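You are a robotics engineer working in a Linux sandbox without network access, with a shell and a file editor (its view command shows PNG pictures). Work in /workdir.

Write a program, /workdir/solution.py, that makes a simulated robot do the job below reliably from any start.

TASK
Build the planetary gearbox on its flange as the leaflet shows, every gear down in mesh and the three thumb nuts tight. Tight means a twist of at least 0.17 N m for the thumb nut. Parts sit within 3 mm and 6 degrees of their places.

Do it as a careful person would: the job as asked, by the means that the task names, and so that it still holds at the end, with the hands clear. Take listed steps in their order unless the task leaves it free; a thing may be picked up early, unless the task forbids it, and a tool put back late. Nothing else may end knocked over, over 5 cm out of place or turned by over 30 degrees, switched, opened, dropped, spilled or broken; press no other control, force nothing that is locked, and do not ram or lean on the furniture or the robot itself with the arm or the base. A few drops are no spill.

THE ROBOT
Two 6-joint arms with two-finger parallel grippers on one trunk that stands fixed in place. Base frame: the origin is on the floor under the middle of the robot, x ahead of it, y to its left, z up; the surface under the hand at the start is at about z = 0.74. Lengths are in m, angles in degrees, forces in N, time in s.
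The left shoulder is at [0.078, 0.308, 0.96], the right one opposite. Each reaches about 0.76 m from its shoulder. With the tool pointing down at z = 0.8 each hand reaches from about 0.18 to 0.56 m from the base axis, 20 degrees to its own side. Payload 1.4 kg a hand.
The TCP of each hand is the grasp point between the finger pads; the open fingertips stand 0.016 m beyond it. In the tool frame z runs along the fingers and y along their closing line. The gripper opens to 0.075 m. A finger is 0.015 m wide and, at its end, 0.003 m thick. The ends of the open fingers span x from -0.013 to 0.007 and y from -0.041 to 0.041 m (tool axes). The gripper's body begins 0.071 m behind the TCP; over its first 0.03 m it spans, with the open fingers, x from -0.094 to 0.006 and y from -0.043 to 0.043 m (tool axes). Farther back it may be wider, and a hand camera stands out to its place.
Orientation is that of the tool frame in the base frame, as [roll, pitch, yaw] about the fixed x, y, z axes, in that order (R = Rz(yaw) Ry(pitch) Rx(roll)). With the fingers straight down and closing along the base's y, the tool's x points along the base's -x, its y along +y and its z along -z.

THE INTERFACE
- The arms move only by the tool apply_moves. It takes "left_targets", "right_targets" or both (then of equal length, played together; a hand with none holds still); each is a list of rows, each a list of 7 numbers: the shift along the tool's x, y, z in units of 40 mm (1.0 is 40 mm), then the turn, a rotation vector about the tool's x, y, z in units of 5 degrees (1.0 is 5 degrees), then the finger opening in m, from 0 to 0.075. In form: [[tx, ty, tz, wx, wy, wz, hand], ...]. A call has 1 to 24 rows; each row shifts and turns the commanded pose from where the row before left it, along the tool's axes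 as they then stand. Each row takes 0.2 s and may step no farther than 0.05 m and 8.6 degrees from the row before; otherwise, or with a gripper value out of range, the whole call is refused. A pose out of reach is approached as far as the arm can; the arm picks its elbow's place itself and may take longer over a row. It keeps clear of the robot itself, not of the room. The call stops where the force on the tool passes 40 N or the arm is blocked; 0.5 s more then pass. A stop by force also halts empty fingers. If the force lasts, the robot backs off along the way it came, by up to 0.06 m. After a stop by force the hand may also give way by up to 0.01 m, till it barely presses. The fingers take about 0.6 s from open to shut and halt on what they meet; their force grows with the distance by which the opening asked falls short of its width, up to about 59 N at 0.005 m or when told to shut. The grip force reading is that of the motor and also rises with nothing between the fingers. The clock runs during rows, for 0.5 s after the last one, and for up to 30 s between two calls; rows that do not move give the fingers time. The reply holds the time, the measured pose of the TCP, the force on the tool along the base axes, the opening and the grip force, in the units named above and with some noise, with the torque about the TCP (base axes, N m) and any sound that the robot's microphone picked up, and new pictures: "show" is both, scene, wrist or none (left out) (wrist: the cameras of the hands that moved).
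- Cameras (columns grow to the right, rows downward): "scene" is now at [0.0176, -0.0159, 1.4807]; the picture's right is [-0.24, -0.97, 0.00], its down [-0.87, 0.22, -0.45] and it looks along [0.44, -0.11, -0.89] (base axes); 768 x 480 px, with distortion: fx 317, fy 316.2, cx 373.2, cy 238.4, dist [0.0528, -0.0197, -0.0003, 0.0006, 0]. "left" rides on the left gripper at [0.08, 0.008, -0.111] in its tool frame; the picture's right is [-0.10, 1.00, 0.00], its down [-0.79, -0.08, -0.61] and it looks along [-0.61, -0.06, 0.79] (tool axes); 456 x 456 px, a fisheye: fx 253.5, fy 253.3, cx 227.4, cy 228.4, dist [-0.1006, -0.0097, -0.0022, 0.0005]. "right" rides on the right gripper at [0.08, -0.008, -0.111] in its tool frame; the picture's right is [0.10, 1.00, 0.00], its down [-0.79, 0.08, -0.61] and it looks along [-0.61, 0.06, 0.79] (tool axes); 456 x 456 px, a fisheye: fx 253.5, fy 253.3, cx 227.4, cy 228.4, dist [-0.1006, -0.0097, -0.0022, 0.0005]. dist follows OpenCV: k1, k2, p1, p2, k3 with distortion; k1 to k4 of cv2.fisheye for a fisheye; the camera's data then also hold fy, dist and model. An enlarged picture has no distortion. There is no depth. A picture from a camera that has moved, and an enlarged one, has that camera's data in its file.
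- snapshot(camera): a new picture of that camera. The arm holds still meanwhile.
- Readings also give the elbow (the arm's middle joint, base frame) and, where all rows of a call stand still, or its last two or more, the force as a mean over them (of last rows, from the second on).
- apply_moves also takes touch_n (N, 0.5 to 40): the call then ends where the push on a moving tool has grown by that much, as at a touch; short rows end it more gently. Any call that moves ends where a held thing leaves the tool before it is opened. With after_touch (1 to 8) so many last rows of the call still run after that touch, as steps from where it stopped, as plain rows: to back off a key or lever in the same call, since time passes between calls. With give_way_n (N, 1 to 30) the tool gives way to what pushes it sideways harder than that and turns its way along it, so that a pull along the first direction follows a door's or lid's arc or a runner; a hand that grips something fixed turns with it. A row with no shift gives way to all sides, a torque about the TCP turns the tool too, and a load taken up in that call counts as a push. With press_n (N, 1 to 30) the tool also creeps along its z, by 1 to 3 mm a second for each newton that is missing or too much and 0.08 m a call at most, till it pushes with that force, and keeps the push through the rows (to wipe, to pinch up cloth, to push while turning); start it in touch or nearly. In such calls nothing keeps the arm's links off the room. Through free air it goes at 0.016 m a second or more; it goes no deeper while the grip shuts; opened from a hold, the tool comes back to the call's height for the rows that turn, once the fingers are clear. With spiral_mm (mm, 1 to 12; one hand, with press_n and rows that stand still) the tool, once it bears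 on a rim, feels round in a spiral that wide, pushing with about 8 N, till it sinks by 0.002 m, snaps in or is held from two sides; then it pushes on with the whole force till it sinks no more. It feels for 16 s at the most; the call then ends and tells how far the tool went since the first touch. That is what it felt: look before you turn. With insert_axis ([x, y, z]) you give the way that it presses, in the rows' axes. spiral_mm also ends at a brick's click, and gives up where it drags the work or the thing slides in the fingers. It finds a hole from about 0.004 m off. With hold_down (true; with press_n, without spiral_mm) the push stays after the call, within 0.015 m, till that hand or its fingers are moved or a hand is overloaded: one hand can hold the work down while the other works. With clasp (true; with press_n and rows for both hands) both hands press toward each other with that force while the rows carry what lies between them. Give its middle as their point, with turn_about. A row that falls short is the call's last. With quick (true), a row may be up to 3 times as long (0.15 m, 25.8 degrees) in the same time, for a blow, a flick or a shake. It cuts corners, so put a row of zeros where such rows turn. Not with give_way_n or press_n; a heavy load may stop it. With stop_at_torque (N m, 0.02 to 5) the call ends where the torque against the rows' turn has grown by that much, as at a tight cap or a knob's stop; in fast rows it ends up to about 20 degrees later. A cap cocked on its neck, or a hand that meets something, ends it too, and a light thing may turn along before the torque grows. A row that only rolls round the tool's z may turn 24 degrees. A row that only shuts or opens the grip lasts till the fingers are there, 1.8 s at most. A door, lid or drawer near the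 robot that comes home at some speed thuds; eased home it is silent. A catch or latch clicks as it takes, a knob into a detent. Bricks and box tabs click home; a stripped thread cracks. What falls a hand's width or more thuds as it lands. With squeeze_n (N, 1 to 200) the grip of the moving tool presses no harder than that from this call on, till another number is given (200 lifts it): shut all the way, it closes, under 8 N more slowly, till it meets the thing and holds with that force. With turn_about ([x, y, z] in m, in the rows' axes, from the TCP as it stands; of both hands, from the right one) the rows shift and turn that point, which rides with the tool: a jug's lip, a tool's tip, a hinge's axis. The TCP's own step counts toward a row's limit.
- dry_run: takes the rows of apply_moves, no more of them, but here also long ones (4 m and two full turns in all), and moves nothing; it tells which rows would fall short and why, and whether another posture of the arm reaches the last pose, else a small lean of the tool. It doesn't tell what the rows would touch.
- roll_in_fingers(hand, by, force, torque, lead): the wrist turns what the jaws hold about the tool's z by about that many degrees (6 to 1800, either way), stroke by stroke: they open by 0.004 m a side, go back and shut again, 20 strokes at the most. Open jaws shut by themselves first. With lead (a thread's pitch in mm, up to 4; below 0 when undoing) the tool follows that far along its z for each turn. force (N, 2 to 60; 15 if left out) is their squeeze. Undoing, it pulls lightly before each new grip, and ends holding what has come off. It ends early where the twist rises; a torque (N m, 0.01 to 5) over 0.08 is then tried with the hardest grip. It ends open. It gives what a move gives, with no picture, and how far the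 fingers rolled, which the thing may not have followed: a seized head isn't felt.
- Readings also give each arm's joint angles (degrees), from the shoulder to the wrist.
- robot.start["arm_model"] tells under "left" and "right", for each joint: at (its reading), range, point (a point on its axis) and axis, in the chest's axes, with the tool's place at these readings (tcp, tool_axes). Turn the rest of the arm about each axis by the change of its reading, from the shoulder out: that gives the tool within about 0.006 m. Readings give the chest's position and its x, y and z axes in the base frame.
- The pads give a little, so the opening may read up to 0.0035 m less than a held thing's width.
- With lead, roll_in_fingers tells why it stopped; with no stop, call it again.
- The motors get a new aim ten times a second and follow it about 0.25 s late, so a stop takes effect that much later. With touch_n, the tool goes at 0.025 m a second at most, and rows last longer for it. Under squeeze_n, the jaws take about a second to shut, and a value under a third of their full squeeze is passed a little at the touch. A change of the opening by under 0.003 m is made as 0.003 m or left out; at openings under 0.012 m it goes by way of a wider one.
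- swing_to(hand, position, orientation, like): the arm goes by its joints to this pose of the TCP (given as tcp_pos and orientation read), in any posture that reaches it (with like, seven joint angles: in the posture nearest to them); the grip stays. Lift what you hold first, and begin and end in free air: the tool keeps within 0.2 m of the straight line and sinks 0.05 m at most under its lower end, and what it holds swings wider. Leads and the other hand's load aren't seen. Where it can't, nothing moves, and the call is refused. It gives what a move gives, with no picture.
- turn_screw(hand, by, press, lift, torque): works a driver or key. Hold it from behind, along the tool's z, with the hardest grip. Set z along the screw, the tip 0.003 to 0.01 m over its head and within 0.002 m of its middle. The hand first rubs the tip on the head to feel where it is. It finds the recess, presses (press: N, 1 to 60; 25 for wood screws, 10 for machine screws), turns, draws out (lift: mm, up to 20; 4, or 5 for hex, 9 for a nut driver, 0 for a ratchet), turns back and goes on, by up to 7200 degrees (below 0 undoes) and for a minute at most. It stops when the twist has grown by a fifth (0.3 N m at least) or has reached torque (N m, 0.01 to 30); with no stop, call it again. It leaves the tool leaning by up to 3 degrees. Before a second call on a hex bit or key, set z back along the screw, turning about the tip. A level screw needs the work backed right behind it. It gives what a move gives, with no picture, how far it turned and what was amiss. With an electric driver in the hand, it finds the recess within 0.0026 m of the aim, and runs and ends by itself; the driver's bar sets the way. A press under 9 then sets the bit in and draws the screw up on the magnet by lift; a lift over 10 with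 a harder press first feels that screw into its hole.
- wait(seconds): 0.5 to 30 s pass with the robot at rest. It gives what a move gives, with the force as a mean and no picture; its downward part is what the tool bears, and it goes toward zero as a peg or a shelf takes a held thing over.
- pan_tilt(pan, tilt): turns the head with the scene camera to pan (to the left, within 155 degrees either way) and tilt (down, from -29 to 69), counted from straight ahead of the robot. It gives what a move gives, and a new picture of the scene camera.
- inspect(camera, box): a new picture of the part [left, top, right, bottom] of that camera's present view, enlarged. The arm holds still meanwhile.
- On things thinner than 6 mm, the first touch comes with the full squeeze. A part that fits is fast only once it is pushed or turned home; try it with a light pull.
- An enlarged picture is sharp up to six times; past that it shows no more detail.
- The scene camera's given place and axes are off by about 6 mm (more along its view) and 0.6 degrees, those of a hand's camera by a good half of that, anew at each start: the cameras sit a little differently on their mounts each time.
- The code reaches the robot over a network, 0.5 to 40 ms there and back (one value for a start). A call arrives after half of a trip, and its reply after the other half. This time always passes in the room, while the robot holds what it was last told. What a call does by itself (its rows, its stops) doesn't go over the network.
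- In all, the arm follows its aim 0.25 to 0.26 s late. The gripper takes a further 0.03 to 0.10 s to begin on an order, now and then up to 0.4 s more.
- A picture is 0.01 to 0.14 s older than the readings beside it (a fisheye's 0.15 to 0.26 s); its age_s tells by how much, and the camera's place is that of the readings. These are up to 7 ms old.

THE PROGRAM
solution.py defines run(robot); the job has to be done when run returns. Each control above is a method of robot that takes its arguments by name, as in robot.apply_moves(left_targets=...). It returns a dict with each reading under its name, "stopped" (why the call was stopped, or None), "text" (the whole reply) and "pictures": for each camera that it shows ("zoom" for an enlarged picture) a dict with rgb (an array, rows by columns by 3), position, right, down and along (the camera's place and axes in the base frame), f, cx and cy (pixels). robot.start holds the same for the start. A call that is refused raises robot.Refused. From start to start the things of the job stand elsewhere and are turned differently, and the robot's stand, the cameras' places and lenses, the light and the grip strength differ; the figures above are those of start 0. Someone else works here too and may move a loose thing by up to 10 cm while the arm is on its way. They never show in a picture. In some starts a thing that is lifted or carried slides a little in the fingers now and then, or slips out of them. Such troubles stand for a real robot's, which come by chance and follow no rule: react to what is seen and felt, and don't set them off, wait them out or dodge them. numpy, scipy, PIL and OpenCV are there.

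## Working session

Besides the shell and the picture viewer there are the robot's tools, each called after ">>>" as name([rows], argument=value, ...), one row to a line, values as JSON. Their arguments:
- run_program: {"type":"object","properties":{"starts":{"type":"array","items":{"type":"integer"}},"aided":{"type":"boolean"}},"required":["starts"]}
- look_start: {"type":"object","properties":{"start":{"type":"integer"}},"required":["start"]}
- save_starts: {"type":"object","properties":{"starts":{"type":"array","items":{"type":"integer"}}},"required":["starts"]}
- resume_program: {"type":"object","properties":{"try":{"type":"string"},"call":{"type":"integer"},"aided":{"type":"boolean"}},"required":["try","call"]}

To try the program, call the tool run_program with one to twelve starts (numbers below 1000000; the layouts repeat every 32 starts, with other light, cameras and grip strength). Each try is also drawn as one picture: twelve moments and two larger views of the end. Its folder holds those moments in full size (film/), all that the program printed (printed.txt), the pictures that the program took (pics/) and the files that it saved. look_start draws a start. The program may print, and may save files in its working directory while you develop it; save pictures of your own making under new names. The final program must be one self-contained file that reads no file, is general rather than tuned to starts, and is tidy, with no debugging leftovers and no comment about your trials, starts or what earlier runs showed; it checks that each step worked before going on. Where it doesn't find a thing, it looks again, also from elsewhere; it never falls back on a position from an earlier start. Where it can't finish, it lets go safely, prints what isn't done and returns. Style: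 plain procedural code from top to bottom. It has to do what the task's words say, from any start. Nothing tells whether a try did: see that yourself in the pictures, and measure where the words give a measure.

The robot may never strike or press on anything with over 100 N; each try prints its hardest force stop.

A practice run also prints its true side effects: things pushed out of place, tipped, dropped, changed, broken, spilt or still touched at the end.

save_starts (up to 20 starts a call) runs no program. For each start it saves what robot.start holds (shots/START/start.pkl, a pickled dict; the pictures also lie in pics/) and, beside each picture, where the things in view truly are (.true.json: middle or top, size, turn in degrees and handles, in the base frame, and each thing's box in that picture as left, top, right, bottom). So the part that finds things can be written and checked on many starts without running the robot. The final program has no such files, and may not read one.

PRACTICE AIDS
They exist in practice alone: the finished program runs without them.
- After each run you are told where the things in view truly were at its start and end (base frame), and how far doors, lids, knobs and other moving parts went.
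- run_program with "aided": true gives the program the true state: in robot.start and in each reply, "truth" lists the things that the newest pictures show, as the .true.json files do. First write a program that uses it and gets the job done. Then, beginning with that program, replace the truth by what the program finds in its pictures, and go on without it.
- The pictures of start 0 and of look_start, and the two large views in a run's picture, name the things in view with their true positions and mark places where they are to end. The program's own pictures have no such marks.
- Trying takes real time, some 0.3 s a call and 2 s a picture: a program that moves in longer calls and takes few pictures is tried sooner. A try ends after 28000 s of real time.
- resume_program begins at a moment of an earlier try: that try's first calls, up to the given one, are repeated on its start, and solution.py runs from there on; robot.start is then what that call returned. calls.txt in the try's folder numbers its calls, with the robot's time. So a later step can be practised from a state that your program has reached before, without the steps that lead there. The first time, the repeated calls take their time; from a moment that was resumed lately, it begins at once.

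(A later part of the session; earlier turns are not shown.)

```bash
cd /workdir; wc -l src/*.py; cat src/00_head.py src/05_dbg.py src/10_geom.py src/20_arm.py
```

```text
     7 src/00_head.py
    72 src/05_dbg.py
    70 src/10_geom.py
   300 src/20_arm.py
   126 src/30_shapes.py
   175 src/35_parts.py
   216 src/40_fit.py
   121 src/50_look.py
   210 src/55_survey.py
   278 src/60_plan.py
   325 src/70_handle.py
   216 src/80_build.py
    94 src/85_nuts.py
   131 src/87_hunt.py
   125 src/90_run.py
  2466 total
"""Builds the planetary gearbox of the leaflet on its flange."""
import functools

import cv2
import numpy as np
from scipy.spatial import ConvexHull
from scipy.spatial.transform import Rotation
#DBGFILE
import pickle, time, traceback
LOG = []
TXT = []
CUR = {"tag": "", "pic": 0, "truth": None}


def trace(*a):
    t = max([x.get("t", 0) for x in arms.values()] + [0])
    TXT.append("%6.1f p%-3d " % (t, CUR["pic"]) + " ".join(
        np.array2string(x, precision=2, suppress_small=True, max_line_width=300) if isinstance(x, np.ndarray)
        else "%.2f" % x if isinstance(x, float) else str(x) for x in a))


def trace_move(arm, piece, reply):
    LOG.append(dict(kind="move", tag=CUR["tag"], hand=arm["hand"], t=reply["t"], path=np.array(piece), q=arm["q"].copy(), width=arm["width"], grip=arm["grip"],
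                    force=arm["force"], moment=arm["moment"], stopped=reply["stopped"]))
    extra = [k for k in reply if "sound" in k or "heard" in k]
    if reply["stopped"] or extra:
        trace("STOP/SOUND", arm["hand"], reply["stopped"], [(k, reply[k]) for k in extra])


def trace_picture(camera, reply, **more):
    CUR["pic"] += 1
    CUR["truth"] = reply.get("truth")
    LOG.append(dict(kind="pic", tag=CUR["tag"], camera=camera, n=CUR["pic"], truth=reply.get("truth"),
                    q={h: a["q"].copy() for h, a in arms.items()}, aim={h: a["aim"].copy() for h, a in arms.items()}, errors={h: a["errors"].copy() for h, a in arms.items()}, mount={h: a["mount"] for h, a in arms.items()}, tool={h: tool_now(a) for h, a in arms.items()}, width={h: a["width"] for h, a in arms.items()}, **more))


def trace_end(robot):
    pickle.dump(dict(log=LOG, start={k: v for k, v in robot.start.items()}), open("log.pkl", "wb"))
    open("log.txt", "w").write("\n".join(TXT) + "\n")


SC = np.array([1, 1, 1, np.pi / 180, np.pi / 180, np.pi / 180])


def trace_fit(view, group, T, others, support, note=""):
    P, D = visible_edges(view, group, T, others)
    kinds = lambda items: [s.get("kind") for s, *_ in items]
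    LOG.append(dict(kind="fit", tag=CUR["tag"], n=view.get("number"), pixels=project(view, apply(T, P)).astype(np.float32), support=support, note=note, T=T, pose=view["pose"],
                    group=list(zip(kinds(group), [p for _, p in group])), others=list(zip(kinds(others), [p for _, p in others])),
                    blockers=list(zip(kinds(view["blockers"]), [b[1] for b in view["blockers"]]))))


class Counting:
    def __init__(self, robot):
        self.robot, self.calls, self.start, self.Refused = robot, 0, robot.start, robot.Refused

    def __getattr__(self, name):
        def call(**options):
            self.calls += 1
            return getattr(self.robot, name)(**options)
        return call


def checkpoint(robot):
    state = dict(arms={h: {k: v for k, v in a.items() if k != "robot"} for h, a in arms.items()}, things=things, scene=scene, work=work)
    for a in state["arms"].values():
        a["lens"] = dict(a["lens"], image=np.zeros((456, 456, 0)))
    pickle.dump(state, open("state_%04d.pkl" % robot.calls, "wb"))
    trace("CHECKPOINT", robot.calls, "built", len(stack()))
    trace_end(robot)


def restore(robot, blob):
    import base64, zlib
    state = pickle.loads(zlib.decompress(base64.b64decode(blob)))
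    arms.update({h: dict(a, robot=robot) for h, a in state["arms"].items()})
    things[:] = state["things"]
    scene.update(state["scene"])
    work.update(state["work"])


# ---------------------------------------------------------------- geometry (mm and radians)

DEG = np.pi / 180
UP = np.array([0.0, 0.0, 1.0])


def turn(vector):
    return cv2.Rodrigues(np.asarray(vector, float))[0]


def turn_vector(R):
    return Rotation.from_matrix(R).as_rotvec()


def frame(p=(0, 0, 0), R=np.eye(3)):
    T = np.eye(4)
    T[:3, :3], T[:3, 3] = R, p
    return T


def upright(x=0.0, y=0.0, z=0.0, yaw=0.0):
    return frame((x, y, z), turn((0, 0, yaw)))


def inverse(T):
    return frame(-T[:3, :3].T @ T[:3, 3], T[:3, :3].T)


def apply(T, P):
    return np.asarray(P, float) @ T[:3, :3].T + T[:3, 3]


def shifted(T, d):
    return frame(T[:3, 3] + d, T[:3, :3])


def nudged(T, d):
    """T shifted by d[:3] and turned about its own origin by d[3:], both in the outer frame's axes."""
    return frame(T[:3, 3] + d[:3], turn(d[3:]) @ T[:3, :3])


def difference(A, B):
    """The nudge that takes B to A."""
    return np.r_[A[:3, 3] - B[:3, 3], turn_vector(A[:3, :3] @ B[:3, :3].T)]


def yaw_of(T):
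    return np.arctan2(T[1, 0] - T[0, 1], T[0, 0] + T[1, 1])


def tilt_of(T):
    return np.arccos(np.clip(T[2, 2], -1, 1))


def wrap(angle, period=2 * np.pi):
    return (angle + period / 2) % period - period / 2


def polar(radius, angle, z=0.0):
    return np.array([radius * np.cos(angle), radius * np.sin(angle), z])


def norm(v):
    return np.linalg.norm(v, axis=-1)


def unit(v):
    return v / np.maximum(norm(v), 1e-12)[..., None]


# ---------------------------------------------------------------- the arms: where they are

HANDS = ("left", "right")
JOINTS = [0, 1, 3, 4, 5, 6]
POINTING_DOWN = np.diag([-1.0, 1.0, -1.0])
OPEN, EMPTY = 75.0, 6.0
TABLE = 740.0
FELL_SHORT = "the arm fell short"
# The share of a motor's lag behind its aim by which the link in turn lags behind the motor's reading.
GIVE = np.array([0.3, 0.05, 0.04, 0.09, 0.14, 0.12])
# How far an aim must lead each joint to overcome its friction, upward and downward.
PLAY = np.array([[0.45, 1.2, 0.85, 0.85, 0.72, 0.8], [-0.45, -1.45, -1.2, -0.72, -0.72, -0.8]]) * DEG
STIFFNESS = np.array([80, 80, 80, 8, 8, 8]) * 1000.0  # N mm per radian
# What each arm learns from its pictures: six joint offsets, five sags, a shift of its foot, and how the landmark that it looks at is off.
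USUAL_ERRORS = np.r_[np.zeros(6), np.array([0.2, 0.9, 0.2, 1.4, 1.2]) * DEG, np.zeros(9)]
ERROR_SPREAD = np.r_[np.array([1.2, 1.5, 1.5, 2, 2, 2, 0.4, 0.5, 0.5, 0.7, 0.7]) * DEG, 8, 8, 1.5, 3, 3, 2.5, np.array([0.25, 0.25, 5]) * DEG]
arms = {}


def set_up_arm(robot, hand):
    start = robot.start
    model = start["arm_model"][hand]
    chest = np.array(start["chest position"]) * 1000
    tool = frame(np.array(model["tcp"]) * 1000 + chest, Rotation.from_matrix(np.array(model["tool_axes"]).T).as_matrix())
    arm = {"hand": hand, "side": 1 if hand == "left" else -1, "robot": robot, "tool": tool, "sent": tool,
           "at": np.array(model["at"])[JOINTS] * DEG, "limits": (np.array(model["range"])[JOINTS] + [1, -1]) * DEG,
           "points": np.array(model["point"])[JOINTS] * 1000 + chest, "axes": unit(np.array(model["axis"])[JOINTS]),
           "grip": OPEN, "lens": make_view(start["pictures"][hand]), "play": PLAY.copy(), "held": None, "parked": False, "calibrated": False,
           "errors": USUAL_ERRORS.copy(), "doubt": np.diag(ERROR_SPREAD ** 2), "landmark": None}
    arm["aim"], arm["stops"] = arm["at"].copy(), arm["limits"].copy()
    arm["mount"] = arm["given mount"] = inverse(tool) @ arm["lens"]["given"]
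    arms[hand] = arm
    take_readings(arm, start)


def chain(arm, q):
    """The tool's pose at the joint angles q, with each joint's point and axis."""
    R, p, points, axes = np.eye(3), np.zeros(3), [], []
    for point, axis, angle in zip(arm["points"], arm["axes"], q - arm["at"]):
        points.append(R @ point + p)
        axes.append(R @ axis)
        R = R @ turn(axis * angle)
        p = points[-1] - R @ point
    return frame(p, R) @ arm["tool"], np.array(points), np.array(axes)


def read_pose(arm, q):
    return chain(arm, q)[0]


def jacobian(arm, q, p=None):
    """How a frame at p (the TCP if left out) that rides with the tool moves with each joint."""
    T, points, axes = chain(arm, q)
    return np.vstack([np.cross(axes, (T[:3, 3] if p is None else p) - points).T, axes.T])


def error_terms(arm, q):
    """How each offset and each sag bends the joints at q."""
    T, points, axes = chain(arm, q)
    hand, loaded = apply(T, [-30, 0, -110]), [1, 1, 2, 3, 4]
    terms = np.eye(6, 11)
    terms[loaded, range(6, 11)] = np.cross(np.array([hand, points[2], hand, hand, hand]) - points[loaded], axes[loaded])[:, 2] / 300
    return terms


def true_pose(arm, q):
    return shifted(read_pose(arm, q + error_terms(arm, q) @ arm["errors"][:11]), arm["errors"][11:14])


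def tool_now(arm):
    return true_pose(arm, arm["now"])


def joints_for(arm, T, q, spare=2 * DEG):
    """Joint readings near q at which the tool truly is at T, or None where it can't get there with room to spare."""
    scale = np.array([1, 1, 1, 200, 200, 200.0])
    for _ in range(25):
        miss = difference(T, true_pose(arm, q)) * scale
        if norm(miss) < 0.03:
            return q if within_limits(arm, q, spare) else None
        J = jacobian(arm, q) * scale[:, None]
        step = np.linalg.solve(J.T @ J + 20 * np.eye(6), J.T @ miss)
        q = q + step * min(1, 0.5 / np.abs(step).max())
    return None


def clear_of_trunk(T):
    wrist, camera = apply(T, [(-44, 0, -132), (80, 0, -111)])
    return (wrist[0] > 246 or abs(wrist[1]) > 300) and (camera[0] > 195 or abs(camera[1]) > 400 or camera[2] > 1000)


def reachable(arm, T, spare=2 * DEG):
    """As joints_for, from the posture that the arm usually has there."""
    if not clear_of_trunk(T):
        return None
    way, side = bearing(arm, T[:3, 3]), arm["side"]
    return joints_for(arm, T, np.array([-side * way, 45 * DEG, 75 * DEG, 50 * DEG, 90 * DEG, side * wrap(heading_of(T) - way)]), spare)


def within_limits(arm, q, spare):
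    """Whether the readings q and the true angles both are within the joints' ranges, with the elbow well bent."""
    both, ranges = np.array([q, q + error_terms(arm, q) @ arm["errors"][:11]]), np.array([arm["stops"], arm["limits"]])
    return bool((both > ranges[..., 0] + spare).all() and (both < ranges[..., 1] - spare).all() and q[2] > 26 * DEG + spare)


def take_readings(arm, reply):
    """The joint readings are rounded coarsely, so they are sharpened with the reading of the tool's pose."""
    hand = arm["hand"]
    q = np.array(reply[hand + "_joint angles"])[JOINTS] * DEG
    T = frame(np.array(reply[hand + "_tcp_pos"]) * 1000, Rotation.from_euler("xyz", reply[hand + "_orientation"], degrees=True).as_matrix())
    weight = np.array([10, 10, 10, 2000, 2000, 2000])
    J = np.vstack([jacobian(arm, q) * weight[:, None], 2000 * np.eye(6)])
    arm["q"] = q + np.linalg.lstsq(J, np.r_[difference(T, read_pose(arm, q)) * weight, np.zeros(6)], rcond=None)[0]
    arm["now"] = arm["q"] - GIVE * (arm["aim"] - arm["q"]).clip(-6 * DEG, 6 * DEG)
    LOG.append(dict(kind="read", hand=hand, q=q, T=T))  #DBG
    arm["width"] = reply[hand + "_width"] * 1000
    arm["squeeze"] = reply[hand + "_finger_force"]
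    arm["force"] = np.array(reply.get(hand + "_mean force", reply[hand + "_wrist_force"]))  #DBG
    arm["moment"] = np.array(reply[hand + "_moment"])
    arm["t"] = reply["t"]  #DBG


def tool_pose(p, yaw, lean=0.0):
    """The tool pointing down at p, its camera looking toward yaw, its tips swung forward by lean."""
    return frame(p, turn((0, 0, yaw)) @ turn((0, -lean, 0)) @ POINTING_DOWN)


def heading_of(T):
    return np.arctan2(-T[0, 1], T[1, 1])


def bearing(arm, p):
    return np.arctan2(p[1] - arm["points"][0][1], p[0] - arm["points"][0][0])


def distance_from(arm, p):
    return norm(p[..., :2] - arm["points"][0][:2])


def out_from(arm, radius, angle, z):
    return arm["points"][0] * [1, 1, 0] + polar(radius, angle, z)


# ---------------------------------------------------------------- the arms: moving them against their friction

def send(arm, aims, grip=None, **options):
    """Plays joint aims as rows. Returns why the robot stopped, or None."""
    arm["grip"] = arm["grip"] if grip is None else float(np.clip(grip, 0, OPEN))
    path = [arm["aim"]]
    for q in aims:
        d, last = difference(read_pose(arm, q), read_pose(arm, path[-1])), path[-1]
        count = int(max(norm(d[:3]) / 45, norm(d[3:]) / (8 * DEG))) + 1
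        path += [last + (q - last) * k / count for k in range(1, count + 1)]
    for first in range(1, len(path), 24):
        rows, piece = [], path[first:first + 24]
        for q in piece:
            T = read_pose(arm, q)
            step = inverse(arm["sent"]) @ T
            rows.append([*map(float, step[:3, 3] / 40), *map(float, turn_vector(step[:3, :3]) / (5 * DEG)), arm["grip"] / 1000])
            arm["sent"] = T
        reply = arm["robot"].apply_moves(**{arm["hand"] + "_targets": rows}, **options)
        arm["aim"] = piece[-1].copy()
        take_readings(arm, reply)
        trace_move(arm, piece, reply)  #DBG
        reached = min(range(first, first + len(piece)), key=lambda row: norm(path[row] - arm["q"])) if reply["stopped"] else len(path) + 1
        arm["a moment ago"] = path[np.clip(reached - 2, 0, len(path) - 1)]
        if reply["stopped"]:
            regain_aim(arm)
            return reply["stopped"]
    return None


def regain_aim(arm):
    """After a call that moved the aim by itself, sets it to where the arm stands."""
    arm["aim"] = arm["q"].copy()
    arm["sent"] = read_pose(arm, arm["aim"])
    angles = Rotation.from_matrix(arm["sent"][:3, :3]).as_euler("xyz", degrees=True)
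    try:
        reply = arm["robot"].swing_to(hand=arm["hand"], position=(arm["sent"][:3, 3] / 1000).tolist(), orientation=angles.tolist(),
                                      like=np.insert(arm["aim"] / DEG, 2, 0).tolist())
    except arm["robot"].Refused:
        trace("STOP swing refused")  #DBG
        reply = arm["robot"].wait(seconds=0.5)
    take_readings(arm, reply)


def resting_aim(arm, q):
    return q + arm["play"].mean(0)


def leading_aim(arm, q, way):
    return q + np.where(way > 0, arm["play"][0], np.where(way < 0, arm["play"][1], arm["play"].mean(0)))


def relax(arm, rows=2, grip=None):
    """Sets the aim to the middle of each joint's play, where the joints neither creep nor push."""
    return send(arm, [resting_aim(arm, arm["now"])] * rows, grip)


def drive(arm, path, grip=None, hold=2, free=True, press=0.0):
    """Follows a path of joint angles, with the aim leading each joint by its play. In free air it learns that play.

    With press it also bears down with so many newtons."""
    marks, way, ways = arm["now"].copy(), np.zeros(6), []
    for q in path:
        moved = np.where(way * (q - marks) > 0, way, np.sign(q - marks) * (np.abs(q - marks) > 0.15 * DEG))
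        marks, way = np.where(moved != 0, q, marks), np.where(moved != 0, moved, way)
        ways.append(way)
    begin = arm["now"]
    loaded = lambda q: q - press * jacobian(arm, q)[2] / STIFFNESS
    aims = [leading_aim(arm, loaded(q), w) for q, w in zip(path, ways[1:] + ways[-1:])]
    stopped = send(arm, [resting_aim(arm, loaded(begin)) / 2 + leading_aim(arm, loaded(begin), ways[0]) / 2] + aims + aims[-1:] * hold, grip)
    if free and hold and not stopped:
        lag = arm["aim"] - arm["q"]
        held_up = np.abs(lag) > 2.4 * np.abs(PLAY).max(0) + 0.9 * DEG
        if held_up.any():
            trace("STOP fell short", lag / DEG, arm["q"] / DEG)  #DBG
            at_stop = held_up[:, None] & (np.abs(arm["limits"] - arm["q"][:, None]) < 11 * DEG) & (np.outer(lag, [-1, 1]) > 0)
            arm["stops"] = np.where(at_stop, arm["q"][:, None], arm["stops"])
            regain_aim(arm)
            return FELL_SHORT
        recent = (path[-1] - ([begin] + path)[-min(4, len(path) + 1)]) * way > 0.5 * DEG
        for joint in np.flatnonzero(recent):
            side = int(way[joint] < 0)
            play = np.clip(arm["aim"][joint] - arm["now"][joint], *np.sort(PLAY[side, joint] * np.array([-0.2, 2.0])))
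            arm["play"][side, joint] += 0.3 * (play - arm["play"][side, joint])
    return stopped


def eased(count):
    """Shares of a way that begins and ends gently, for about so many full steps."""
    speeds = np.minimum(np.minimum(np.arange(1, count + 3), np.arange(count + 2, 0, -1)), 3.0)
    return np.cumsum(speeds) / speeds.sum()


def straight_path(arm, A, B, q, step=12.0):
    """Joint angles that take the tool straight from A to B, or None."""
    d, path = difference(B, A), []
    for share in eased(int(max(norm(d[:3]) / step, norm(d[3:]) / (5 * DEG)))):
        q = joints_for(arm, nudged(A, d * share), q)
        if q is None:
            return None
        path.append(q)
    return path


def joint_path(arm, a, b):
    d = difference(read_pose(arm, b), read_pose(arm, a))
    count = max(norm(d[:3]) / 35, norm(d[3:]) / (6.5 * DEG), np.abs(b - a).max() / (8 * DEG))
    return [a + (b - a) * share for share in eased(int(count))]


def go_straight(arm, T, step=12.0, grip=None, hold=2, free=True):
    """Returns whether the tool could go the whole way."""
    path = straight_path(arm, tool_now(arm), T, arm["now"], step)
    return path is not None and not drive(arm, path, grip, hold, free)


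SMALL_STEP_NOISE = np.array([0.1, 0.28, 0.28, 0.1, 0.06, 0.06]) * DEG
CHOICES = [np.array([k >> j & 1 for j in range(6)], bool) for k in range(64)]


def trim_joints(arm, change):
    """Small changes are made by a short kick of the aim, larger ones by a step."""
    kick = (np.abs(change) < 0.45 * DEG) & (SMALL_STEP_NOISE < 0.2 * DEG)
    rest = resting_aim(arm, arm["now"] + change)
    step = leading_aim(arm, arm["now"] + change, change)
    kicked = rest + np.sign(change) * np.array([0.8, 0, 0, 1.1, 0.95, 1.05]) * DEG + change * [1.1, 0, 0, 1.6, 1.8, 1.7]
    steps = [np.where(kick, rest, step)] * (0 if (kick | (change == 0)).all() else 3)
    send(arm, steps + [np.where(kick, kicked, step), rest, rest])


def settle(arm, T, point, allowed, last_joint=None):
    """Trims the joints till a point of the tool is where T puts it, within the allowed shifts and turns.

    What last_joint would have to do for that is left for later. Returns how many trims it took."""
    for trims in range(8):
        here, there = tool_now(arm) @ frame(point), T @ frame(point)
        miss = difference(there, here) / allowed
        J = jacobian(arm, arm["now"], here[:3, 3]) / allowed[:, None]
        if last_joint is not None:
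            across = np.eye(6) - np.outer(unit(J[:, last_joint]), unit(J[:, last_joint]))
            miss, J = across @ miss, across @ J
        options = []
        for chosen in CHOICES:
            if last_joint is None or not chosen[last_joint]:
                change = np.zeros(6)
                change[chosen] = np.linalg.lstsq(J[:, chosen], miss, rcond=None)[0]
                noise = (SMALL_STEP_NOISE + 0.12 * np.abs(change).clip(0, DEG)) * chosen * norm(J.T)
                options.append((norm(miss - J @ change) ** 2 + 0.7 * norm(noise) ** 2, change))
        cost, change = min(options, key=lambda option: option[0])
        if norm(miss) < 1 or cost > norm(miss) ** 2 - 0.35:
            break
        before = arm["now"]  #DBG
        trim_joints(arm, change)
        LOG.append(dict(kind="trim", want=change, got=arm["now"] - before, hand=arm["hand"], tag=CUR["tag"]))  #DBG
    trace("   settled", trims, miss * allowed / SC)  #DBG
    return trims
```

```bash
cd /workdir; cat src/30_shapes.py src/35_parts.py
```

```text
# ---------------------------------------------------------------- shapes: edges to look for, and solids that hide them

def shape():
    return {"points": [], "tangents": [], "walls": [], "tubes": [], "hulls": [], "bulk": []}


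def add_circle(s, radius, z, at=(0, 0), span=(0, 2 * np.pi)):
    count = int(np.clip(radius * 7, 24, 150) * (span[1] - span[0]) / (2 * np.pi)) + 1
    a = span[0] + (np.arange(count) + 0.5) / count * (span[1] - span[0])
    s["points"].append(np.c_[at[0] + radius * np.cos(a), at[1] + radius * np.sin(a), np.full(count, z)])
    s["tangents"].append(np.c_[-np.sin(a), np.cos(a), np.zeros(count)])


def add_line(s, corners, pitch=1.2):
    corners = np.array(corners, float)
    for a, b in zip(corners, corners[1:]):
        count = max(1, int(norm(b - a) / pitch))
        s["points"].append(a + np.outer((np.arange(count) + 0.5) / count, b - a))
        s["tangents"].append(np.tile(unit(b - a), (count, 1)))


def add_tube(s, radius, low, high, at=(0, 0), bore=0.0, wall=True):
    s["tubes"].append((at[0], at[1], bore, radius, low, high))
    if wall:
        s["walls"].append((at[0], at[1], radius, low, high))
        s["bulk"].append((at[0], at[1], radius, low, high))


def add_hull(s, corners):
    planes = np.unique(np.round(ConvexHull(corners).equations, 4), axis=0)
    middle = np.mean(corners, axis=0)
    s["hulls"].append((planes, middle, norm(np.array(corners) - middle).max()))


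def finished(s):
    """Joins the edges up, and spreads points over the bulk's walls for keeping clear of it."""
    skin = [[x, y, 0] + polar(radius, a, z) for x, y, radius, low, high in s["bulk"]
            for a in np.linspace(0, 2 * np.pi, max(6, int(radius * 1.5)) if radius else 1, endpoint=False)
            for z in np.linspace(low, high, int(np.ceil((high - low) / 6)) + 1)]
    return dict(s, points=np.vstack(s["points"]), tangents=np.vstack(s["tangents"]), skin=np.array(skin))


def outline(s, eye):
    """Points and tangents of a shape's edges, with the outlines of its round walls as seen from eye."""
    points, tangents = [s["points"]], [s["tangents"]]
    for x, y, radius, low, high in s["walls"]:
        away = np.hypot(eye[0] - x, eye[1] - y)
        if away > radius * 1.05:
            z = np.arange(low + 0.6, high - 0.4, 1.0 if high - low < 35 else 2.0)
            for side in (-1, 1):
                a = np.arctan2(eye[1] - y, eye[0] - x) + side * np.arccos(radius / away)
                points.append(np.outer(z, UP) + [x, y, 0] + polar(radius, a))
                tangents.append(np.tile(UP, (len(z), 1)))
    return np.vstack(points), np.vstack(tangents)


def within_radius(P, D, x, y, radius):
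    """Where the rays P + t D enter and leave an upright cylinder."""
    ox, oy = P[:, 0] - x, P[:, 1] - y
    a = D[:, 0] ** 2 + D[:, 1] ** 2 + 1e-12
    b = ox * D[:, 0] + oy * D[:, 1]
    square = b * b - a * (ox * ox + oy * oy - radius * radius)
    root = np.sqrt(np.maximum(square, 0))
    return (-b - root) / a, (-b + root) / a


def hidden_by(s, P, eye, grow=-0.12):
    """Which of the points P the shape, grown by so much, hides from eye (all in the shape's frame)."""
    D = eye - P
    rise = np.where(np.abs(D[:, 2]) < 1e-9, 1e-9, D[:, 2])
    hidden = np.zeros(len(P), bool)
    for x, y, bore, radius, low, high in s["tubes"]:
        t0, t1 = (low - grow - P[:, 2]) / rise, (high + grow - P[:, 2]) / rise
        enter, leave = within_radius(P, D, x, y, radius + grow)
        enter = np.maximum(np.maximum(enter, np.minimum(t0, t1)), 0)
        leave = np.minimum(np.minimum(leave, np.maximum(t0, t1)), 1)
        hit = leave > enter
        if bore > 0:
            first, last = within_radius(P, D, x, y, bore - grow)
            hit &= (enter < first) | (leave > last)
        hidden |= hit
    ray = unit(D)
    for planes, middle, size in s["hulls"]:
        to = middle - P
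        near = np.flatnonzero(~hidden & ((to * to).sum(1) - (to * ray).sum(1) ** 2 < (size + max(grow, 0)) ** 2))
        if len(near):
            depth = P[near] @ planes[:, :3].T + planes[:, 3] - grow
            rate = D[near] @ planes[:, :3].T
            t = -depth / np.where(np.abs(rate) < 1e-9, 1e-9, rate)
            enter = np.where(rate < 0, t, 0).max(1).clip(0)
            hidden[near] = np.where(rate >= 0, t, 1).min(1).clip(None, 1) > enter
    return hidden


def inside(s, P, depth):
    """Which of the points P lie at least so deep in the shape's solids."""
    found = np.zeros(len(P), bool)
    for x, y, bore, radius, low, high in s["tubes"]:
        away = norm(P[:, :2] - (x, y))
        found |= (away < radius - depth) & ((away > bore + depth) | (bore == 0)) & (P[:, 2] > low + depth) & (P[:, 2] < high - depth)
    for planes, _, _ in s["hulls"]:
        found |= (P @ planes[:, :3].T + planes[:, 3]).max(1) < -depth
    return found


FINGER = np.array([  # height along the tool, back edge, front edge, inner face, outer face
    [16, -2.2, 6.5, 0, 2.4], [11, -8.1, 6.55, 0, 3.56], [6, -12.6, 6.6, 0, 4.37], [0, -17.9, 6.65, 0.07, 5.42],
    [-8, -25.1, 6.7, 0.57, 6.73], [-14, -30.4, 6.75, 0.92, 8.06], [-24, -39.3, 6.85, 1.5, 12.25],
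    [-36, -50, 6.95, 2.17, 17.13], [-52, -72, 7, 3, 24], [-64, -94, 7, 3, 25]])


@functools.lru_cache(maxsize=None)
def gripper_shape(width):
    s = shape()
    for side in (1, -1):
        corners = np.array([[(x, side * (width / 2 + y), z) for x in (back, front) for y in (inner, outer)]
                            for z, back, front, inner, outer in FINGER])
        for k in (0, 2, 3):
            add_line(s, corners[:8, k], 0.8)
        add_line(s, [(5.8, side * (width / 2 + y), 16) for y in (0.5, 2.0)], 0.25)
        for first, last in ((0, 3), (3, 5), (5, 7), (7, 9)):
            add_hull(s, corners[first:last + 1].reshape(-1, 3))
    add_hull(s, [(x, y, z) for x in (-94, 8) for y in (-48, 48) for z in (-62, -100)])
    return finished(s)


# ---------------------------------------------------------------- the parts, each in a frame at the middle of its underside

THIRDS = np.array([0, 120, 240]) * DEG
STUD_RADIUS, STUD_TOP, PIN_RADIUS, STAGE_HEIGHT = 49.0, 103.0, 24.0, 26.0


def add_disc(s, radius, low, high, bore=0.0):
    add_tube(s, radius, low, high, bore=bore)
    add_circle(s, radius, low)
    add_circle(s, radius, high)


def add_pin(s, radius, low, high, chamfer, at=(0, 0)):
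    add_tube(s, radius, low, high - 1.3 * chamfer, at)
    add_tube(s, radius - chamfer, high - 1.3 * chamfer, high, at, wall=False)
    add_circle(s, radius - chamfer, high, at)
    add_circle(s, radius, low, at)
    s["bulk"].append((at[0], at[1], radius - chamfer, high - 1, high))


def add_gear(s, high, bore, lying):
    """Twelve teeth with pointed ends. A gear that lies shows their sides and both ends."""
    add_tube(s, 9.7, 0, high, bore=bore, wall=False)
    s["bulk"].append((0, 0, 13.5, 0, high))
    flank = [(9.2, -1.65), (11, -1.65), (13.5, -0.4), (13.5, 0.4), (11, 1.65), (9.2, 1.65)]
    end = [(9.2, -0.8), (12.8, 0), (9.2, 0.8)]
    for a in np.arange(12) * 30 * DEG:
        T = upright(yaw=a)
        add_hull(s, apply(T, [(x, y, z) for x, y in flank for z in (2, high - 2)] + [(x, y, z) for x, y in end for z in (0, high)]))
        add_line(s, apply(T, [(13.55, 0, 3), (13.55, 0, high - 3)]), 1.0 if lying else 4.0)
        for z in (0, high) if lying else (high,):
            add_line(s, apply(T, [(9.9, -0.9, z), (13.4, 0, z), (9.9, 0.9, z)]))
            add_circle(s, 9.8, z, span=(a + 7 * DEG, a + 23 * DEG))


def add_lugged_wall(s, high, solid):
    s["walls"].append((0, 0, 44, 0, high))
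    s["bulk"].append((0, 0, 44, 0, high))
    for a in THIRDS:
        at, T = polar(STUD_RADIUS, a), upright(yaw=a)
        for z in (0, high):
            add_circle(s, 8, z, at, (a - 80 * DEG, a + 80 * DEG))
            add_circle(s, 44, z, span=(a + 11.8 * DEG, a + 108.2 * DEG))
            for side in (1, -1):
                add_line(s, apply(T, [(50.4, side * 7.88, z), (43.1, side * 9, z)]))
        add_circle(s, 2.82, high, at)
        s["bulk"].append((at[0], at[1], 8.5, 0, high))
        if solid:
            add_tube(s, 8, 0, high, at, bore=2.8)
            add_hull(s, apply(T, [(x, side * y, z) for x, y in ((43.1, 9), (46.2, 8)) for side in (1, -1) for z in (0, high)]))


def part_shape(kind, lying=False):
    s = dict(shape(), kind=kind)
    if kind == "flange":
        add_disc(s, 60, 0, 20, bore=14.9)
        add_tube(s, 15, 0, 9.8, bore=10, wall=False)
        for radius, z in ((15.2, 20), (10.05, 9.8)):
            add_circle(s, radius, z)
        for a in THIRDS:
            add_pin(s, 2.5, 20, STUD_TOP, 1.0, polar(STUD_RADIUS, a))
    if kind == "bush":
        add_disc(s, 18.9, 9.6, 17.6, bore=8.3)
        add_tube(s, 14.6, 0, 9.6, bore=8.3)
        add_circle(s, 9.55, 17.6)
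        add_circle(s, 14.6, 0.8)
        add_circle(s, 8.3, 0)
    if kind in ("blue", "orange"):
        low = 22 if kind == "blue" else 16
        add_disc(s, 28.87, low, low + 8)
        for a in THIRDS:
            add_pin(s, 4, low + 8, low + 24, 1.45, polar(PIN_RADIUS, a))
    if kind == "blue":
        add_disc(s, 7.9, 1.5, 22) if lying else add_tube(s, 7.9, 0, 22)
    if kind == "orange":
        add_gear(s, 16, 0, lying)
    if kind == "ring":
        add_lugged_wall(s, 26, True)
        add_tube(s, 44, 0, 26, bore=38.4, wall=False)
        add_tube(s, 43, 14, 24, bore=35.5, wall=False)
        s["bulk"].append((0, 0, 34.5, 14, 26))
        for a in np.arange(5, 360, 10) * DEG:
            add_line(s, apply(upright(yaw=a), [(38.2, -0.8, 26), (34.8, 0, 26), (38.2, 0.8, 26)]), 1.4)
            add_line(s, apply(upright(yaw=a), [(38.2, -0.8, 14), (34.8, 0, 14), (38.2, 0.8, 14)]), 3.0)
            add_circle(s, 38.35, 26, span=(a + 2.5 * DEG, a + 7.5 * DEG))
    if kind == "cover":
        add_lugged_wall(s, 15, False)
        add_disc(s, 13, 15, 27, bore=5.4)
        add_circle(s, 5.44, 27)
    if kind in ("planet", "planet's hub"):
        for radius, z in ((5.2, 18.1), (4.25, 17.05), (5.2, -0.1), (4.25, 0.95))[:4 if lying else 2]:
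            add_circle(s, radius, z)
    if kind == "planet":
        add_gear(s, 18, 4.25, lying)
    if kind == "planet's hub":
        add_tube(s, 9.7, 0, 18, bore=4.25, wall=False)
        add_circle(s, 9.8, 18)
        s["bulk"].append((0, 0, 13.5, 0, 18))
    if kind == "red":
        add_gear(s, 18, 0, lying)
        add_pin(s, 4.95, 18, 48.1, 1.55)
    if kind == "nut":
        add_disc(s, 11.8, 3.8, 12.8, bore=2.8)
        add_disc(s, 7.45, 0, 3.8)
        for z in (0, 12.8):
            add_circle(s, 2.8, z)
    if kind == "stud's tip":
        add_pin(s, 2.5, -5, 0, 1.0)
    if kind == "holder":
        corners = np.array([polar(20 * 2 ** 0.5, a * DEG) for a in range(45, 406, 90)])
        for scale, z in ((1, 0), (1, 27), (0.4, 27)):
            add_line(s, corners * scale + z * UP)
        for corner in corners[:4]:
            add_line(s, [corner, corner + 27 * UP])
            s["bulk"].append((corner[0] * 0.7, corner[1] * 0.7, 8, 0, 27))
        add_hull(s, np.vstack([corners, corners + 27 * UP]))
        s["bulk"].append((0, 0, 20, 0, 27))
    if kind == "leaflet":
        add_line(s, [(0, 210, 1), (0, -210, 1), (148.5, -210, 257), (148.5, 210, 257), (0, 210, 1)], 5.0)
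        s["bulk"] += [(148.5 * (1 + side * share), y, 0, 257 * (1 - share), 257 * (1 - share))
                      for y in np.linspace(-210, 210, 36) for share in np.linspace(0, 1, 25) for side in (-1, 1) if side < 0 or abs(y) > 200]
    return dict(finished(s), lying=part_shape(kind, True) if kind in ("planet", "red", "blue", "orange") and not lying else None)


COUNT = {"flange": 1, "bush": 1, "blue": 1, "orange": 1, "ring": 2, "planet": 6, "red": 1, "cover": 1, "nut": 3, "holder": 1, "leaflet": 1}
# The turn after which a part looks the same again; round ones have none.
PERIOD = {"flange": 120, "blue": 120, "orange": 120, "ring": 120, "cover": 120, "planet": 30, "red": 30, "holder": 90}
# The height of the middle of a part's widest piece, which looks the same upside down.
WAIST = {"bush": 13.6, "blue": 26, "orange": 20, "ring": 13, "planet": 9, "red": 9, "cover": 7.5, "nut": 8.3}
SHAPES = {kind: part_shape(kind) for kind in COUNT}
HUB, TIP = part_shape("planet's hub"), part_shape("stud's tip")
SIZE = {kind: norm(s["skin"][:, :2]).max() for kind, s in SHAPES.items()}
HEIGHT = {kind: s["skin"][:, 2].max() for kind, s in SHAPES.items()}
things = []


def add_thing(kind, T):
    things.append({"kind": kind, "T": T, "where": "table"})
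    return things[-1]


def the(kind, where=None):
    return [thing for thing in things if thing["kind"] == kind and where in (None, thing["where"])]


def stack():
    return [thing for thing in things if thing["where"] == "stack"]


def middle_of(thing):
    return apply(thing["T"], UP * HEIGHT[thing["kind"]] / 2)


def fixed_on(thing):
    return [member for member in stack() if thing["kind"] == "flange" and member["kind"] in ("bush", "ring", "cover")]


def group_of(thing):
    """A thing's shape, for the flange also those of what is fixed on it, each with its place in the thing's frame."""
    return [(SHAPES[member["kind"]], inverse(thing["T"]) @ member["T"]) for member in [thing] + fixed_on(thing)]


def move_thing(thing, T):
    for member in stack() if thing["kind"] == "flange" else []:
        member["T"] = T @ inverse(thing["T"]) @ member["T"]
    thing["T"] = T


def neighbours(thing):
    """The shapes and poses of what may hide a thing."""
    return [(SHAPES[other["kind"]], other["T"]) for other in things
            if other["where"] != "hand" and norm(other["T"][:2, 3] - thing["T"][:2, 3]) < 130
            and not any(other is own for own in [thing] + fixed_on(thing))]
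```

```bash
cd /workdir; cat src/40_fit.py src/50_look.py
```

```text
# ---------------------------------------------------------------- fitting shapes to the edges in pictures

def project(view, P):
    """Pixels of points given in the frame in which view["pose"] is the camera's pose."""
    C = (P - view["pose"][:3, 3]) @ view["pose"][:3, :3]
    depth = np.maximum(C[..., 2], 1e-6)
    x, y = C[..., 0] / depth, C[..., 1] / depth
    d = view["dist"]
    if view["model"] == "fisheye":
        r = np.hypot(C[..., 0], C[..., 1]) + 1e-9
        a = np.arctan2(r, C[..., 2])
        scale = a * (1 + d[0] * a ** 2 + d[1] * a ** 4 + d[2] * a ** 6 + d[3] * a ** 8) / r
        scale = np.where(a < 1.3, scale, 1e3)
        x, y = C[..., 0] * scale, C[..., 1] * scale
    elif view["model"] == "radial":
        r2 = np.minimum(x * x + y * y, 2.5)
        k = 1 + d[0] * r2 + d[1] * r2 ** 2 + d[4] * r2 ** 3
        x, y = x * k + 2 * d[2] * x * y + d[3] * (r2 + 2 * x * x), y * k + d[2] * (r2 + 2 * y * y) + 2 * d[3] * x * y
    return np.stack([view["f"] * x + view["cx"], view["fy"] * y + view["cy"]], -1)


def make_view(picture, pose=None):
    axes = Rotation.from_matrix(np.array([picture["right"], picture["down"], picture["along"]]).T).as_matrix()
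    given = frame(np.array(picture["position"]) * 1000, axes)
    image = np.asarray(picture["rgb"], np.float32)
    fine = np.abs(cv2.Sobel(cv2.GaussianBlur(image, (0, 0), 0.9), cv2.CV_32F, 1, 0, ksize=1)) / 2
    return {"given": given, "pose": given if pose is None else pose, "image": image, "f": picture["f"],
            "fy": picture.get("fy", picture["f"]), "cx": picture["cx"], "cy": picture["cy"],
            "model": picture.get("model"), "dist": picture.get("dist"), "blockers": [], "unexplained": [1] * 8,
            "noise": max(0.35, float(np.percentile(norm(fine), 35)))}


def in_picture(view, pixels, margin=3):
    rows, columns = view["image"].shape[:2]
    return ((pixels[..., 0] > margin) & (pixels[..., 0] < columns - 1 - margin)
            & (pixels[..., 1] > margin) & (pixels[..., 1] < rows - 1 - margin))


def sample(image, pixels):
    grid = np.ascontiguousarray(pixels.reshape(-1, pixels.shape[-2], 2), np.float32)
    values = cv2.remap(image, grid, None, cv2.INTER_LINEAR, borderMode=cv2.BORDER_REPLICATE)
    return values.reshape(pixels.shape[:-1] + image.shape[2:])


def seen(view, P, bodies):
    """Which points are in the picture and hidden neither by the bodies nor by the view's own blockers."""
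    eye = view["pose"][:3, 3]
    free = in_picture(view, project(view, P))
    for s, T, grow in [(s, T, -0.12) for s, T in bodies] + view["blockers"]:
        back = inverse(T)
        free[free] = ~hidden_by(s, apply(back, P[free]), apply(back, eye), grow)
    return free


def visible_edges(view, group, T, others=()):
    """The edges that a view shows of a rigid group of (shape, place in T), in the frame of T."""
    points, tangents, lying = [], [], tilt_of(T) > 35 * DEG
    for s, place in group:
        P, D = outline(lying and s.get("lying") or s, apply(inverse(T @ place), view["pose"][:3, 3]))
        points.append(apply(place, P))
        tangents.append(D @ place[:3, :3].T)
    P, D = np.vstack(points), np.vstack(tangents)
    free = np.flatnonzero(seen(view, apply(T, P), [(s, T @ place) for s, place in group] + list(others)))
    if lying and len(free):
        # A face seen edge on must not count many times over.
        cells = np.round(project(view, apply(T, P[free])) / (0.8 * scale_at(view, T[:3, 3])))
        free = free[np.sort(np.unique(cells @ [1, 4096], return_index=True)[1])]
    return P[free], D[free]


def pixels_and_normals(view, T, P, D):
    pixels = project(view, apply(T, P))
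    along = unit(project(view, apply(T, P + 0.05 * D)) - pixels)
    return pixels, along[:, ::-1] * [1, -1]


def scale_at(view, p):
    """Pixels per mm."""
    return view["f"] / norm(p - view["pose"][:3, 3])


def find_edges(view, pixels, normals, reach):
    """For each model point, the offset along its normal of the likeliest edge, and that edge's strength (0 to 1)."""
    half = int(np.ceil(reach)) + 3
    steps = np.arange(-half, half + 1.0)
    line = pixels[:, None] + steps[:, None] * normals[:, None]
    sideways = (normals[:, ::-1] * [1, -1])[:, None]
    profile = sum(sample(view["image"], line + k * sideways) for k in (-2, -1, 0, 1, 2)) / 5
    slope = norm((profile[:, 3:-1] - profile[:, 1:-3]) * 0.3 + (profile[:, 4:] - profile[:, :-4]) * 0.1)
    before, here, after = slope[:, :-2], slope[:, 1:-1], slope[:, 2:]
    offset = steps[3:-3] + 0.5 * (before - after) / np.minimum(before - 2 * here + after, -1e-6)
    excess = np.maximum(here - 1.2 * view["noise"], 0)
    strength = excess / (excess + 2.0 + view["noise"]) * ((here >= before) & (here > after))
    best = (strength * np.exp(-0.5 * (offset / (0.7 * reach)) ** 2)).argmax(1)
    rows = np.arange(len(pixels))
    return offset[rows, best].clip(-half, half), strength[rows, best]


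def covariance(spread):
    return spread if np.ndim(spread) == 2 else np.diag(np.square(spread, dtype=float))


def refine(views, group, T, prior, spread, others=(), reach=1.5, slack=1e-5):
    """Pulls the pose T of a group onto the edges in the views, held by a prior pose with the given spread.

    Its size may be off by the share slack. Returns the pose, the share of its edges that are confirmed, and the pose's covariance."""
    stiffness = np.diag(np.r_[np.zeros(6), slack ** -2])
    stiffness[:6, :6] = np.linalg.inv(covariance(spread))
    support = 0.0
    for stage, fraction in enumerate((1, 1, 0.7, 0.5, 0.35, 0.25, 0.15, 0.1, 0.1)):
        if stage % 4 == 0:
            edges = [visible_edges(view, group, T, others) for view in views]
        rows, misses, strengths, widths, scales = [], [], [], [], []
        for view, (P, D) in zip(views, edges):
            if len(P) == 0:
                continue
            pixels, normals = pixels_and_normals(view, T, P, D)
            width = max(2.0, reach * fraction * scale_at(view, T[:3, 3]))
            miss, strength = find_edges(view, pixels, normals, width)
            rows.append(np.stack([((project(view, apply(nudged(T, d[:6]), P * (1 + d[6]))) - pixels) * normals).sum(1) / d.sum()
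                                  for d in np.diag([0.01] * 3 + [1e-4] * 4)], 1))
            misses.append(miss)
            strengths.append(strength)
            widths.append(np.full(len(P), width))
            scales.append(np.full(len(P), scale_at(view, T[:3, 3])))
        if sum(map(len, misses)) < 12:
            return T, 0.0, covariance(spread)
        J, miss, strength, width, scale = map(np.concatenate, (rows, misses, strengths, widths, scales))
        step = np.zeros(7)
        for _ in range(4):
            weight = strength / (1 + ((miss - J @ step) / (0.3 * width)) ** 2) ** 2 / (0.9 * width) ** 2
            H = J.T @ (J * weight[:, None]) + stiffness
            step = np.linalg.solve(H, J.T @ (weight * miss) + stiffness[:, :6] @ difference(prior, T))
        T = nudged(T, step[:6])
        support = np.mean(np.minimum(2 * strength, 1) * np.exp(-0.5 * ((miss - J @ step) / np.maximum(0.9, 0.19 * scale)) ** 2))
    return T, float(support), np.linalg.inv(H)[:6, :6]


def direction_of(normals):
    return np.round(np.arctan2(normals[:, 1], normals[:, 0]) / (np.pi / 8)).astype(int) % 8


def edge_maps(view, blur):
    """For eight directions, how much each pixel looks like an edge across that direction, widened by blur pixels."""
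    key = ("maps", round(blur))
    if key not in view:
        smooth = cv2.GaussianBlur(view["image"], (0, 0), 1.0)
        gx, gy = (cv2.Sobel(smooth, cv2.CV_32F, dx, 1 - dx) / 8 for dx in (1, 0))
        xx, xy, yy = (cv2.GaussianBlur((a * b).sum(2), (0, 0), 0.8) for a, b in ((gx, gx), (gx, gy), (gy, gy)))
        maps = []
        for a, unexplained in zip(np.arange(8) * np.pi / 8, view["unexplained"]):
            across = (xx + yy + np.cos(2 * a) * (xx - yy)) / 2 + np.sin(2 * a) * xy
            edge = np.sqrt(across.clip(0)) - 1.6 * np.sqrt((xx + yy - across).clip(0)) - 0.5 * view["noise"]
            edge = (unexplained * edge.clip(0) / (edge.clip(0) + 1.5 + view["noise"])).astype(np.float32)
            if key[1] >= 1:
                edge = cv2.dilate(edge, cv2.getStructuringElement(cv2.MORPH_ELLIPSE, (2 * (key[1] // 2) + 1,) * 2))
                edge = cv2.GaussianBlur(edge, (0, 0), 0.5 * key[1])
            maps.append(edge)
        view[key] = np.array(maps)
    return view[key]


def sweep(views, group, poses, shifts, step, others=()):
    """Scores of the group at each of the poses, moved by each of the shifts."""
    scores = np.zeros((len(poses), len(shifts)))
    for i, U in enumerate(poses):
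        count = 0
        for view in views:
            P, D = visible_edges(view, group, U, others)
            if len(P) == 0:
                continue
            pick = np.linspace(0, len(P) - 1, min(len(P), 260)).astype(int)
            way = direction_of(pixels_and_normals(view, U, P[pick], D[pick])[1])
            maps = edge_maps(view, 0.6 * step * scale_at(view, U[:3, 3]))
            for first in range(0, len(shifts), 200):
                pixels = project(view, apply(U, P[pick]) + shifts[first:first + 200, None])
                inside = in_picture(view, pixels, 0)
                pixels = (pixels * inside[..., None] + 0.5).astype(int)
                scores[i, first:first + 200] += (maps[way, pixels[..., 1], pixels[..., 0]] * inside).mean(1) * len(P)
            count += len(P)
        scores[i] /= max(count, 30)
    return scores


def disc_of_shifts(radius, step, heights=(0,)):
    line = np.arange(-np.ceil(radius / step), np.ceil(radius / step) + 1) * step
    grid = np.stack(np.meshgrid(line, line, np.array(heights, float)), -1).reshape(-1, 3)
    return grid[norm(grid[:, :2]) <= radius + 0.01]


def spun(T, reach, step):
    """T turned about its own axis, up to reach either way."""
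    count = int(reach / step + 0.5)
    return [T @ upright(yaw=k * reach / max(count, 1)) for k in range(-count, count + 1)]


def candidates(views, group, poses, shifts, step, spread, others, tries):
    """Sweeps round the poses and refines the best few distinct candidates."""
    scores = sweep(views, group, poses, shifts, step, others if norm(shifts[:, :2]).max() < 29 else ())
    fits = []
    for _ in range(tries):
        i, j = np.unravel_index(scores.argmax(), scores.shape)
        if scores[i, j] <= 0:
            break
        start = shifted(poses[i], shifts[j])
        prior = shifted(start, [0, 0, -shifts[j][2]])
        fits.append(refine(views, group, start, prior, spread, others, reach=max(1.0, 1.2 * step)))
        scores[max(0, i - 1):i + 2, norm(shifts - shifts[j]) < 2.3 * step] = 0
    return fits


def search(views, group, poses, shifts, step, spread, others=(), tries=3):
    fits = candidates(views, group, poses, shifts, step, spread, others, tries)
    return max(fits, key=lambda fit: fit[1], default=(poses[0], 0.0, covariance(spread)))


# ---------------------------------------------------------------- looking with a hand's camera

LEAST_SUPPORT = 0.55


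def zoom_box(view, p, half, least):
    rows, columns = view["image"].shape[:2]
    size = np.array([columns, rows])
    reach = size / rows * np.clip(half * scale_at(view, p), least, rows / 2 - 1)
    middle = np.clip(project(view, p), reach, size - reach)
    return [int(round(x)) for x in (*(middle - reach), *(middle + reach))]


def look(arm, p, half):
    """An enlarged picture of what lies within half of the point p."""
    hand = arm["hand"]
    box = zoom_box(dict(arm["lens"], pose=tool_now(arm) @ arm["mount"]), p, half, 38)
    reply = arm["robot"].inspect(camera=hand, box=box)
    view = make_view(reply["pictures"]["zoom"])
    trace_picture(hand, reply)  #DBG
    view["number"] = CUR["pic"]  #DBG
    return posed(arm, view)


def posed(arm, view):
    """Sets a view's pose, and what of the hand is in its way, from the arm as it stands."""
    tool = tool_now(arm)
    view["pose"] = tool @ arm["mount"]
    view["blockers"] = [(gripper_shape(round(arm["width"])), tool, 0.9)]
    if arm["held"]:
        view["blockers"].append((SHAPES[arm["held"]["kind"]], tool @ arm["hold"], 0.9))
    return view


def calibrate_mount(arm):
    """Finds how the camera sits on the hand from the outline of the fingers at two openings."""
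    views, groups = [], []
    for opening in (60, 25):
        relax(arm, 6, opening)
        views.append(dict(look(arm, apply(tool_now(arm), [-8, 0, -6]), opening / 2 + 24), pose=arm["given mount"], blockers=[]))
        groups.append([(gripper_shape(arm["width"]), np.eye(4))])
    shifts = np.stack(np.meshgrid(*[np.arange(-9, 9.1, 1.0)] * 3), -1).reshape(-1, 3)
    scores = sum(sweep([view], group, [np.eye(4)], shifts, 1.5)[0] for view, group in zip(views, groups))
    T, prior = frame(shifts[scores.argmax()]), np.eye(4)
    loose = np.array([4, 4, 4, 0.3 * DEG, 0.3 * DEG, 0.3 * DEG])
    for _ in range(2):
        first, first_support, spread = refine(views[:1], groups[0], T, prior, loose)
        T, support, _ = refine(views[1:], groups[1], first, first, spread)
    trace("mount", arm["hand"], difference(T, np.eye(4)) / SC, first_support, support)  #DBG
    arm["mount"] = inverse(T) @ arm["given mount"]
    return min(first_support, support) > 0.5


def expected_spread(arm, T):
    """How the fit of the landmark at T depends on the arm's errors, and the covariance that it is expected to have."""
    J = jacobian(arm, arm["now"], T[:3, 3])
    H = np.c_[-J @ error_terms(arm, arm["now"]), -np.eye(6)[:, :3], np.eye(6)]
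    unmodelled = J @ np.diag(np.square(np.array([0.1, 0.05, 0.05, 0.08, 0.08, 0.1]) * DEG)) @ J.T
    return H, H @ arm["doubt"] @ H.T + unmodelled + covariance([0.25, 0.25, 0.25, 0.1 * DEG, 0.1 * DEG, 0.1 * DEG])


def set_landmark(arm, thing, shift, yaw):
    arm["landmark"] = thing
    arm["errors"][14:], arm["doubt"][14:], arm["doubt"][:, 14:] = 0, 0, 0
    arm["doubt"][14:, 14:] = covariance([shift, shift, *ERROR_SPREAD[16:19], yaw])


def landmark_pose(arm):
    """Where the arm expects its landmark: the table's height and slope, as the arm finds them, differ from place to place."""
    return nudged(arm["landmark"]["T"], arm["errors"][14:])


def fit_landmark(arm, view, radius):
    """Finds the landmark, which stands on the table, in a view within radius of where it is thought to be."""
    thing, T = arm["landmark"], landmark_pose(arm)
    spread = expected_spread(arm, T)[1]
    step = np.clip(radius / 6, 1.2, max(2.0, SIZE[thing["kind"]] / 13))
    layer = max(4.0, 3 * step)
    layers = int(2.5 * np.sqrt(spread[2, 2]) / layer)
    turning = min(2.5 * np.sqrt(spread[5, 5]), PERIOD.get(thing["kind"], 0) / 2 * DEG)
    shifts = disc_of_shifts(radius, step, np.arange(-layers, layers + 1) * layer)
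    loose = spread + covariance([radius / 2, radius / 2, 0, 0, 0, turning / 2])
    fits = [refine([view], group_of(thing), T, T, loose, neighbours(thing), 2.0),
            search([view], group_of(thing), spun(T, turning, step / SIZE[thing["kind"]]), shifts, step, loose, neighbours(thing))]
    T, support, _ = max(fits, key=lambda fit: fit[1])
    return refine([view], group_of(thing), T, landmark_pose(arm), loose, neighbours(thing), 1.0)[:2]


def locate(arm, thing, radius=8.0, view=None):
    """Measures a thing on the table in a picture, and from it the arm's own errors. Returns the view, or None."""
    if arm["landmark"] is not thing:
        set_landmark(arm, thing, 3.0, 5 * DEG)
    radius = max(radius, 2.5 * np.sqrt(np.trace(expected_spread(arm, thing["T"])[1][:2, :2])))
    view = view or look(arm, middle_of(thing), max(SIZE[thing["kind"]], HEIGHT[thing["kind"]] * 0.6) + radius)
    T, support = fit_landmark(arm, view, radius)
    if thing["kind"] not in PERIOD:
        T = T @ upright(yaw=yaw_of(inverse(T) @ thing["T"]))
    H, spread = expected_spread(arm, thing["T"])
    miss = difference(T, landmark_pose(arm))
    surprise = miss @ np.linalg.solve(spread, miss)
    trace("locate", arm["hand"], thing["kind"], "sup", support, "miss", miss / SC, "surprise", float(surprise), "radius", float(radius))  #DBG
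    trace_fit(view, group_of(thing), T, neighbours(thing), support)  #DBG
    if support < LEAST_SUPPORT:
        return None
    flat = np.array([1, 1, 0, 0, 0, 1])
    if surprise > 30:
        move_thing(thing, nudged(thing["T"], miss * flat))
        set_landmark(arm, thing, 10.0, 10 * DEG)
        H, spread = expected_spread(arm, thing["T"])
    T, support, after = refine([view], group_of(thing), T, landmark_pose(arm), spread, neighbours(thing), 0.8, 0.1 / SIZE[thing["kind"]])
    gain = arm["doubt"] @ H.T @ np.linalg.inv(spread)
    arm["errors"] += gain @ difference(T, landmark_pose(arm))
    arm["doubt"] += covariance(0.01 * ERROR_SPREAD) - gain @ (spread - after) @ gain.T
    move_thing(thing, nudged(thing["T"], arm["errors"][14:] * flat))
    arm["errors"][14:] *= 1 - flat
    before = view["pose"]
    view["seen at"] = posed(arm, view)["pose"] @ inverse(before) @ T
    trace("   left", difference(view["seen at"], thing["T"]) / SC, "T", thing["T"][:2, 3], yaw_of(thing["T"]) / DEG)  #DBG
    return view
```

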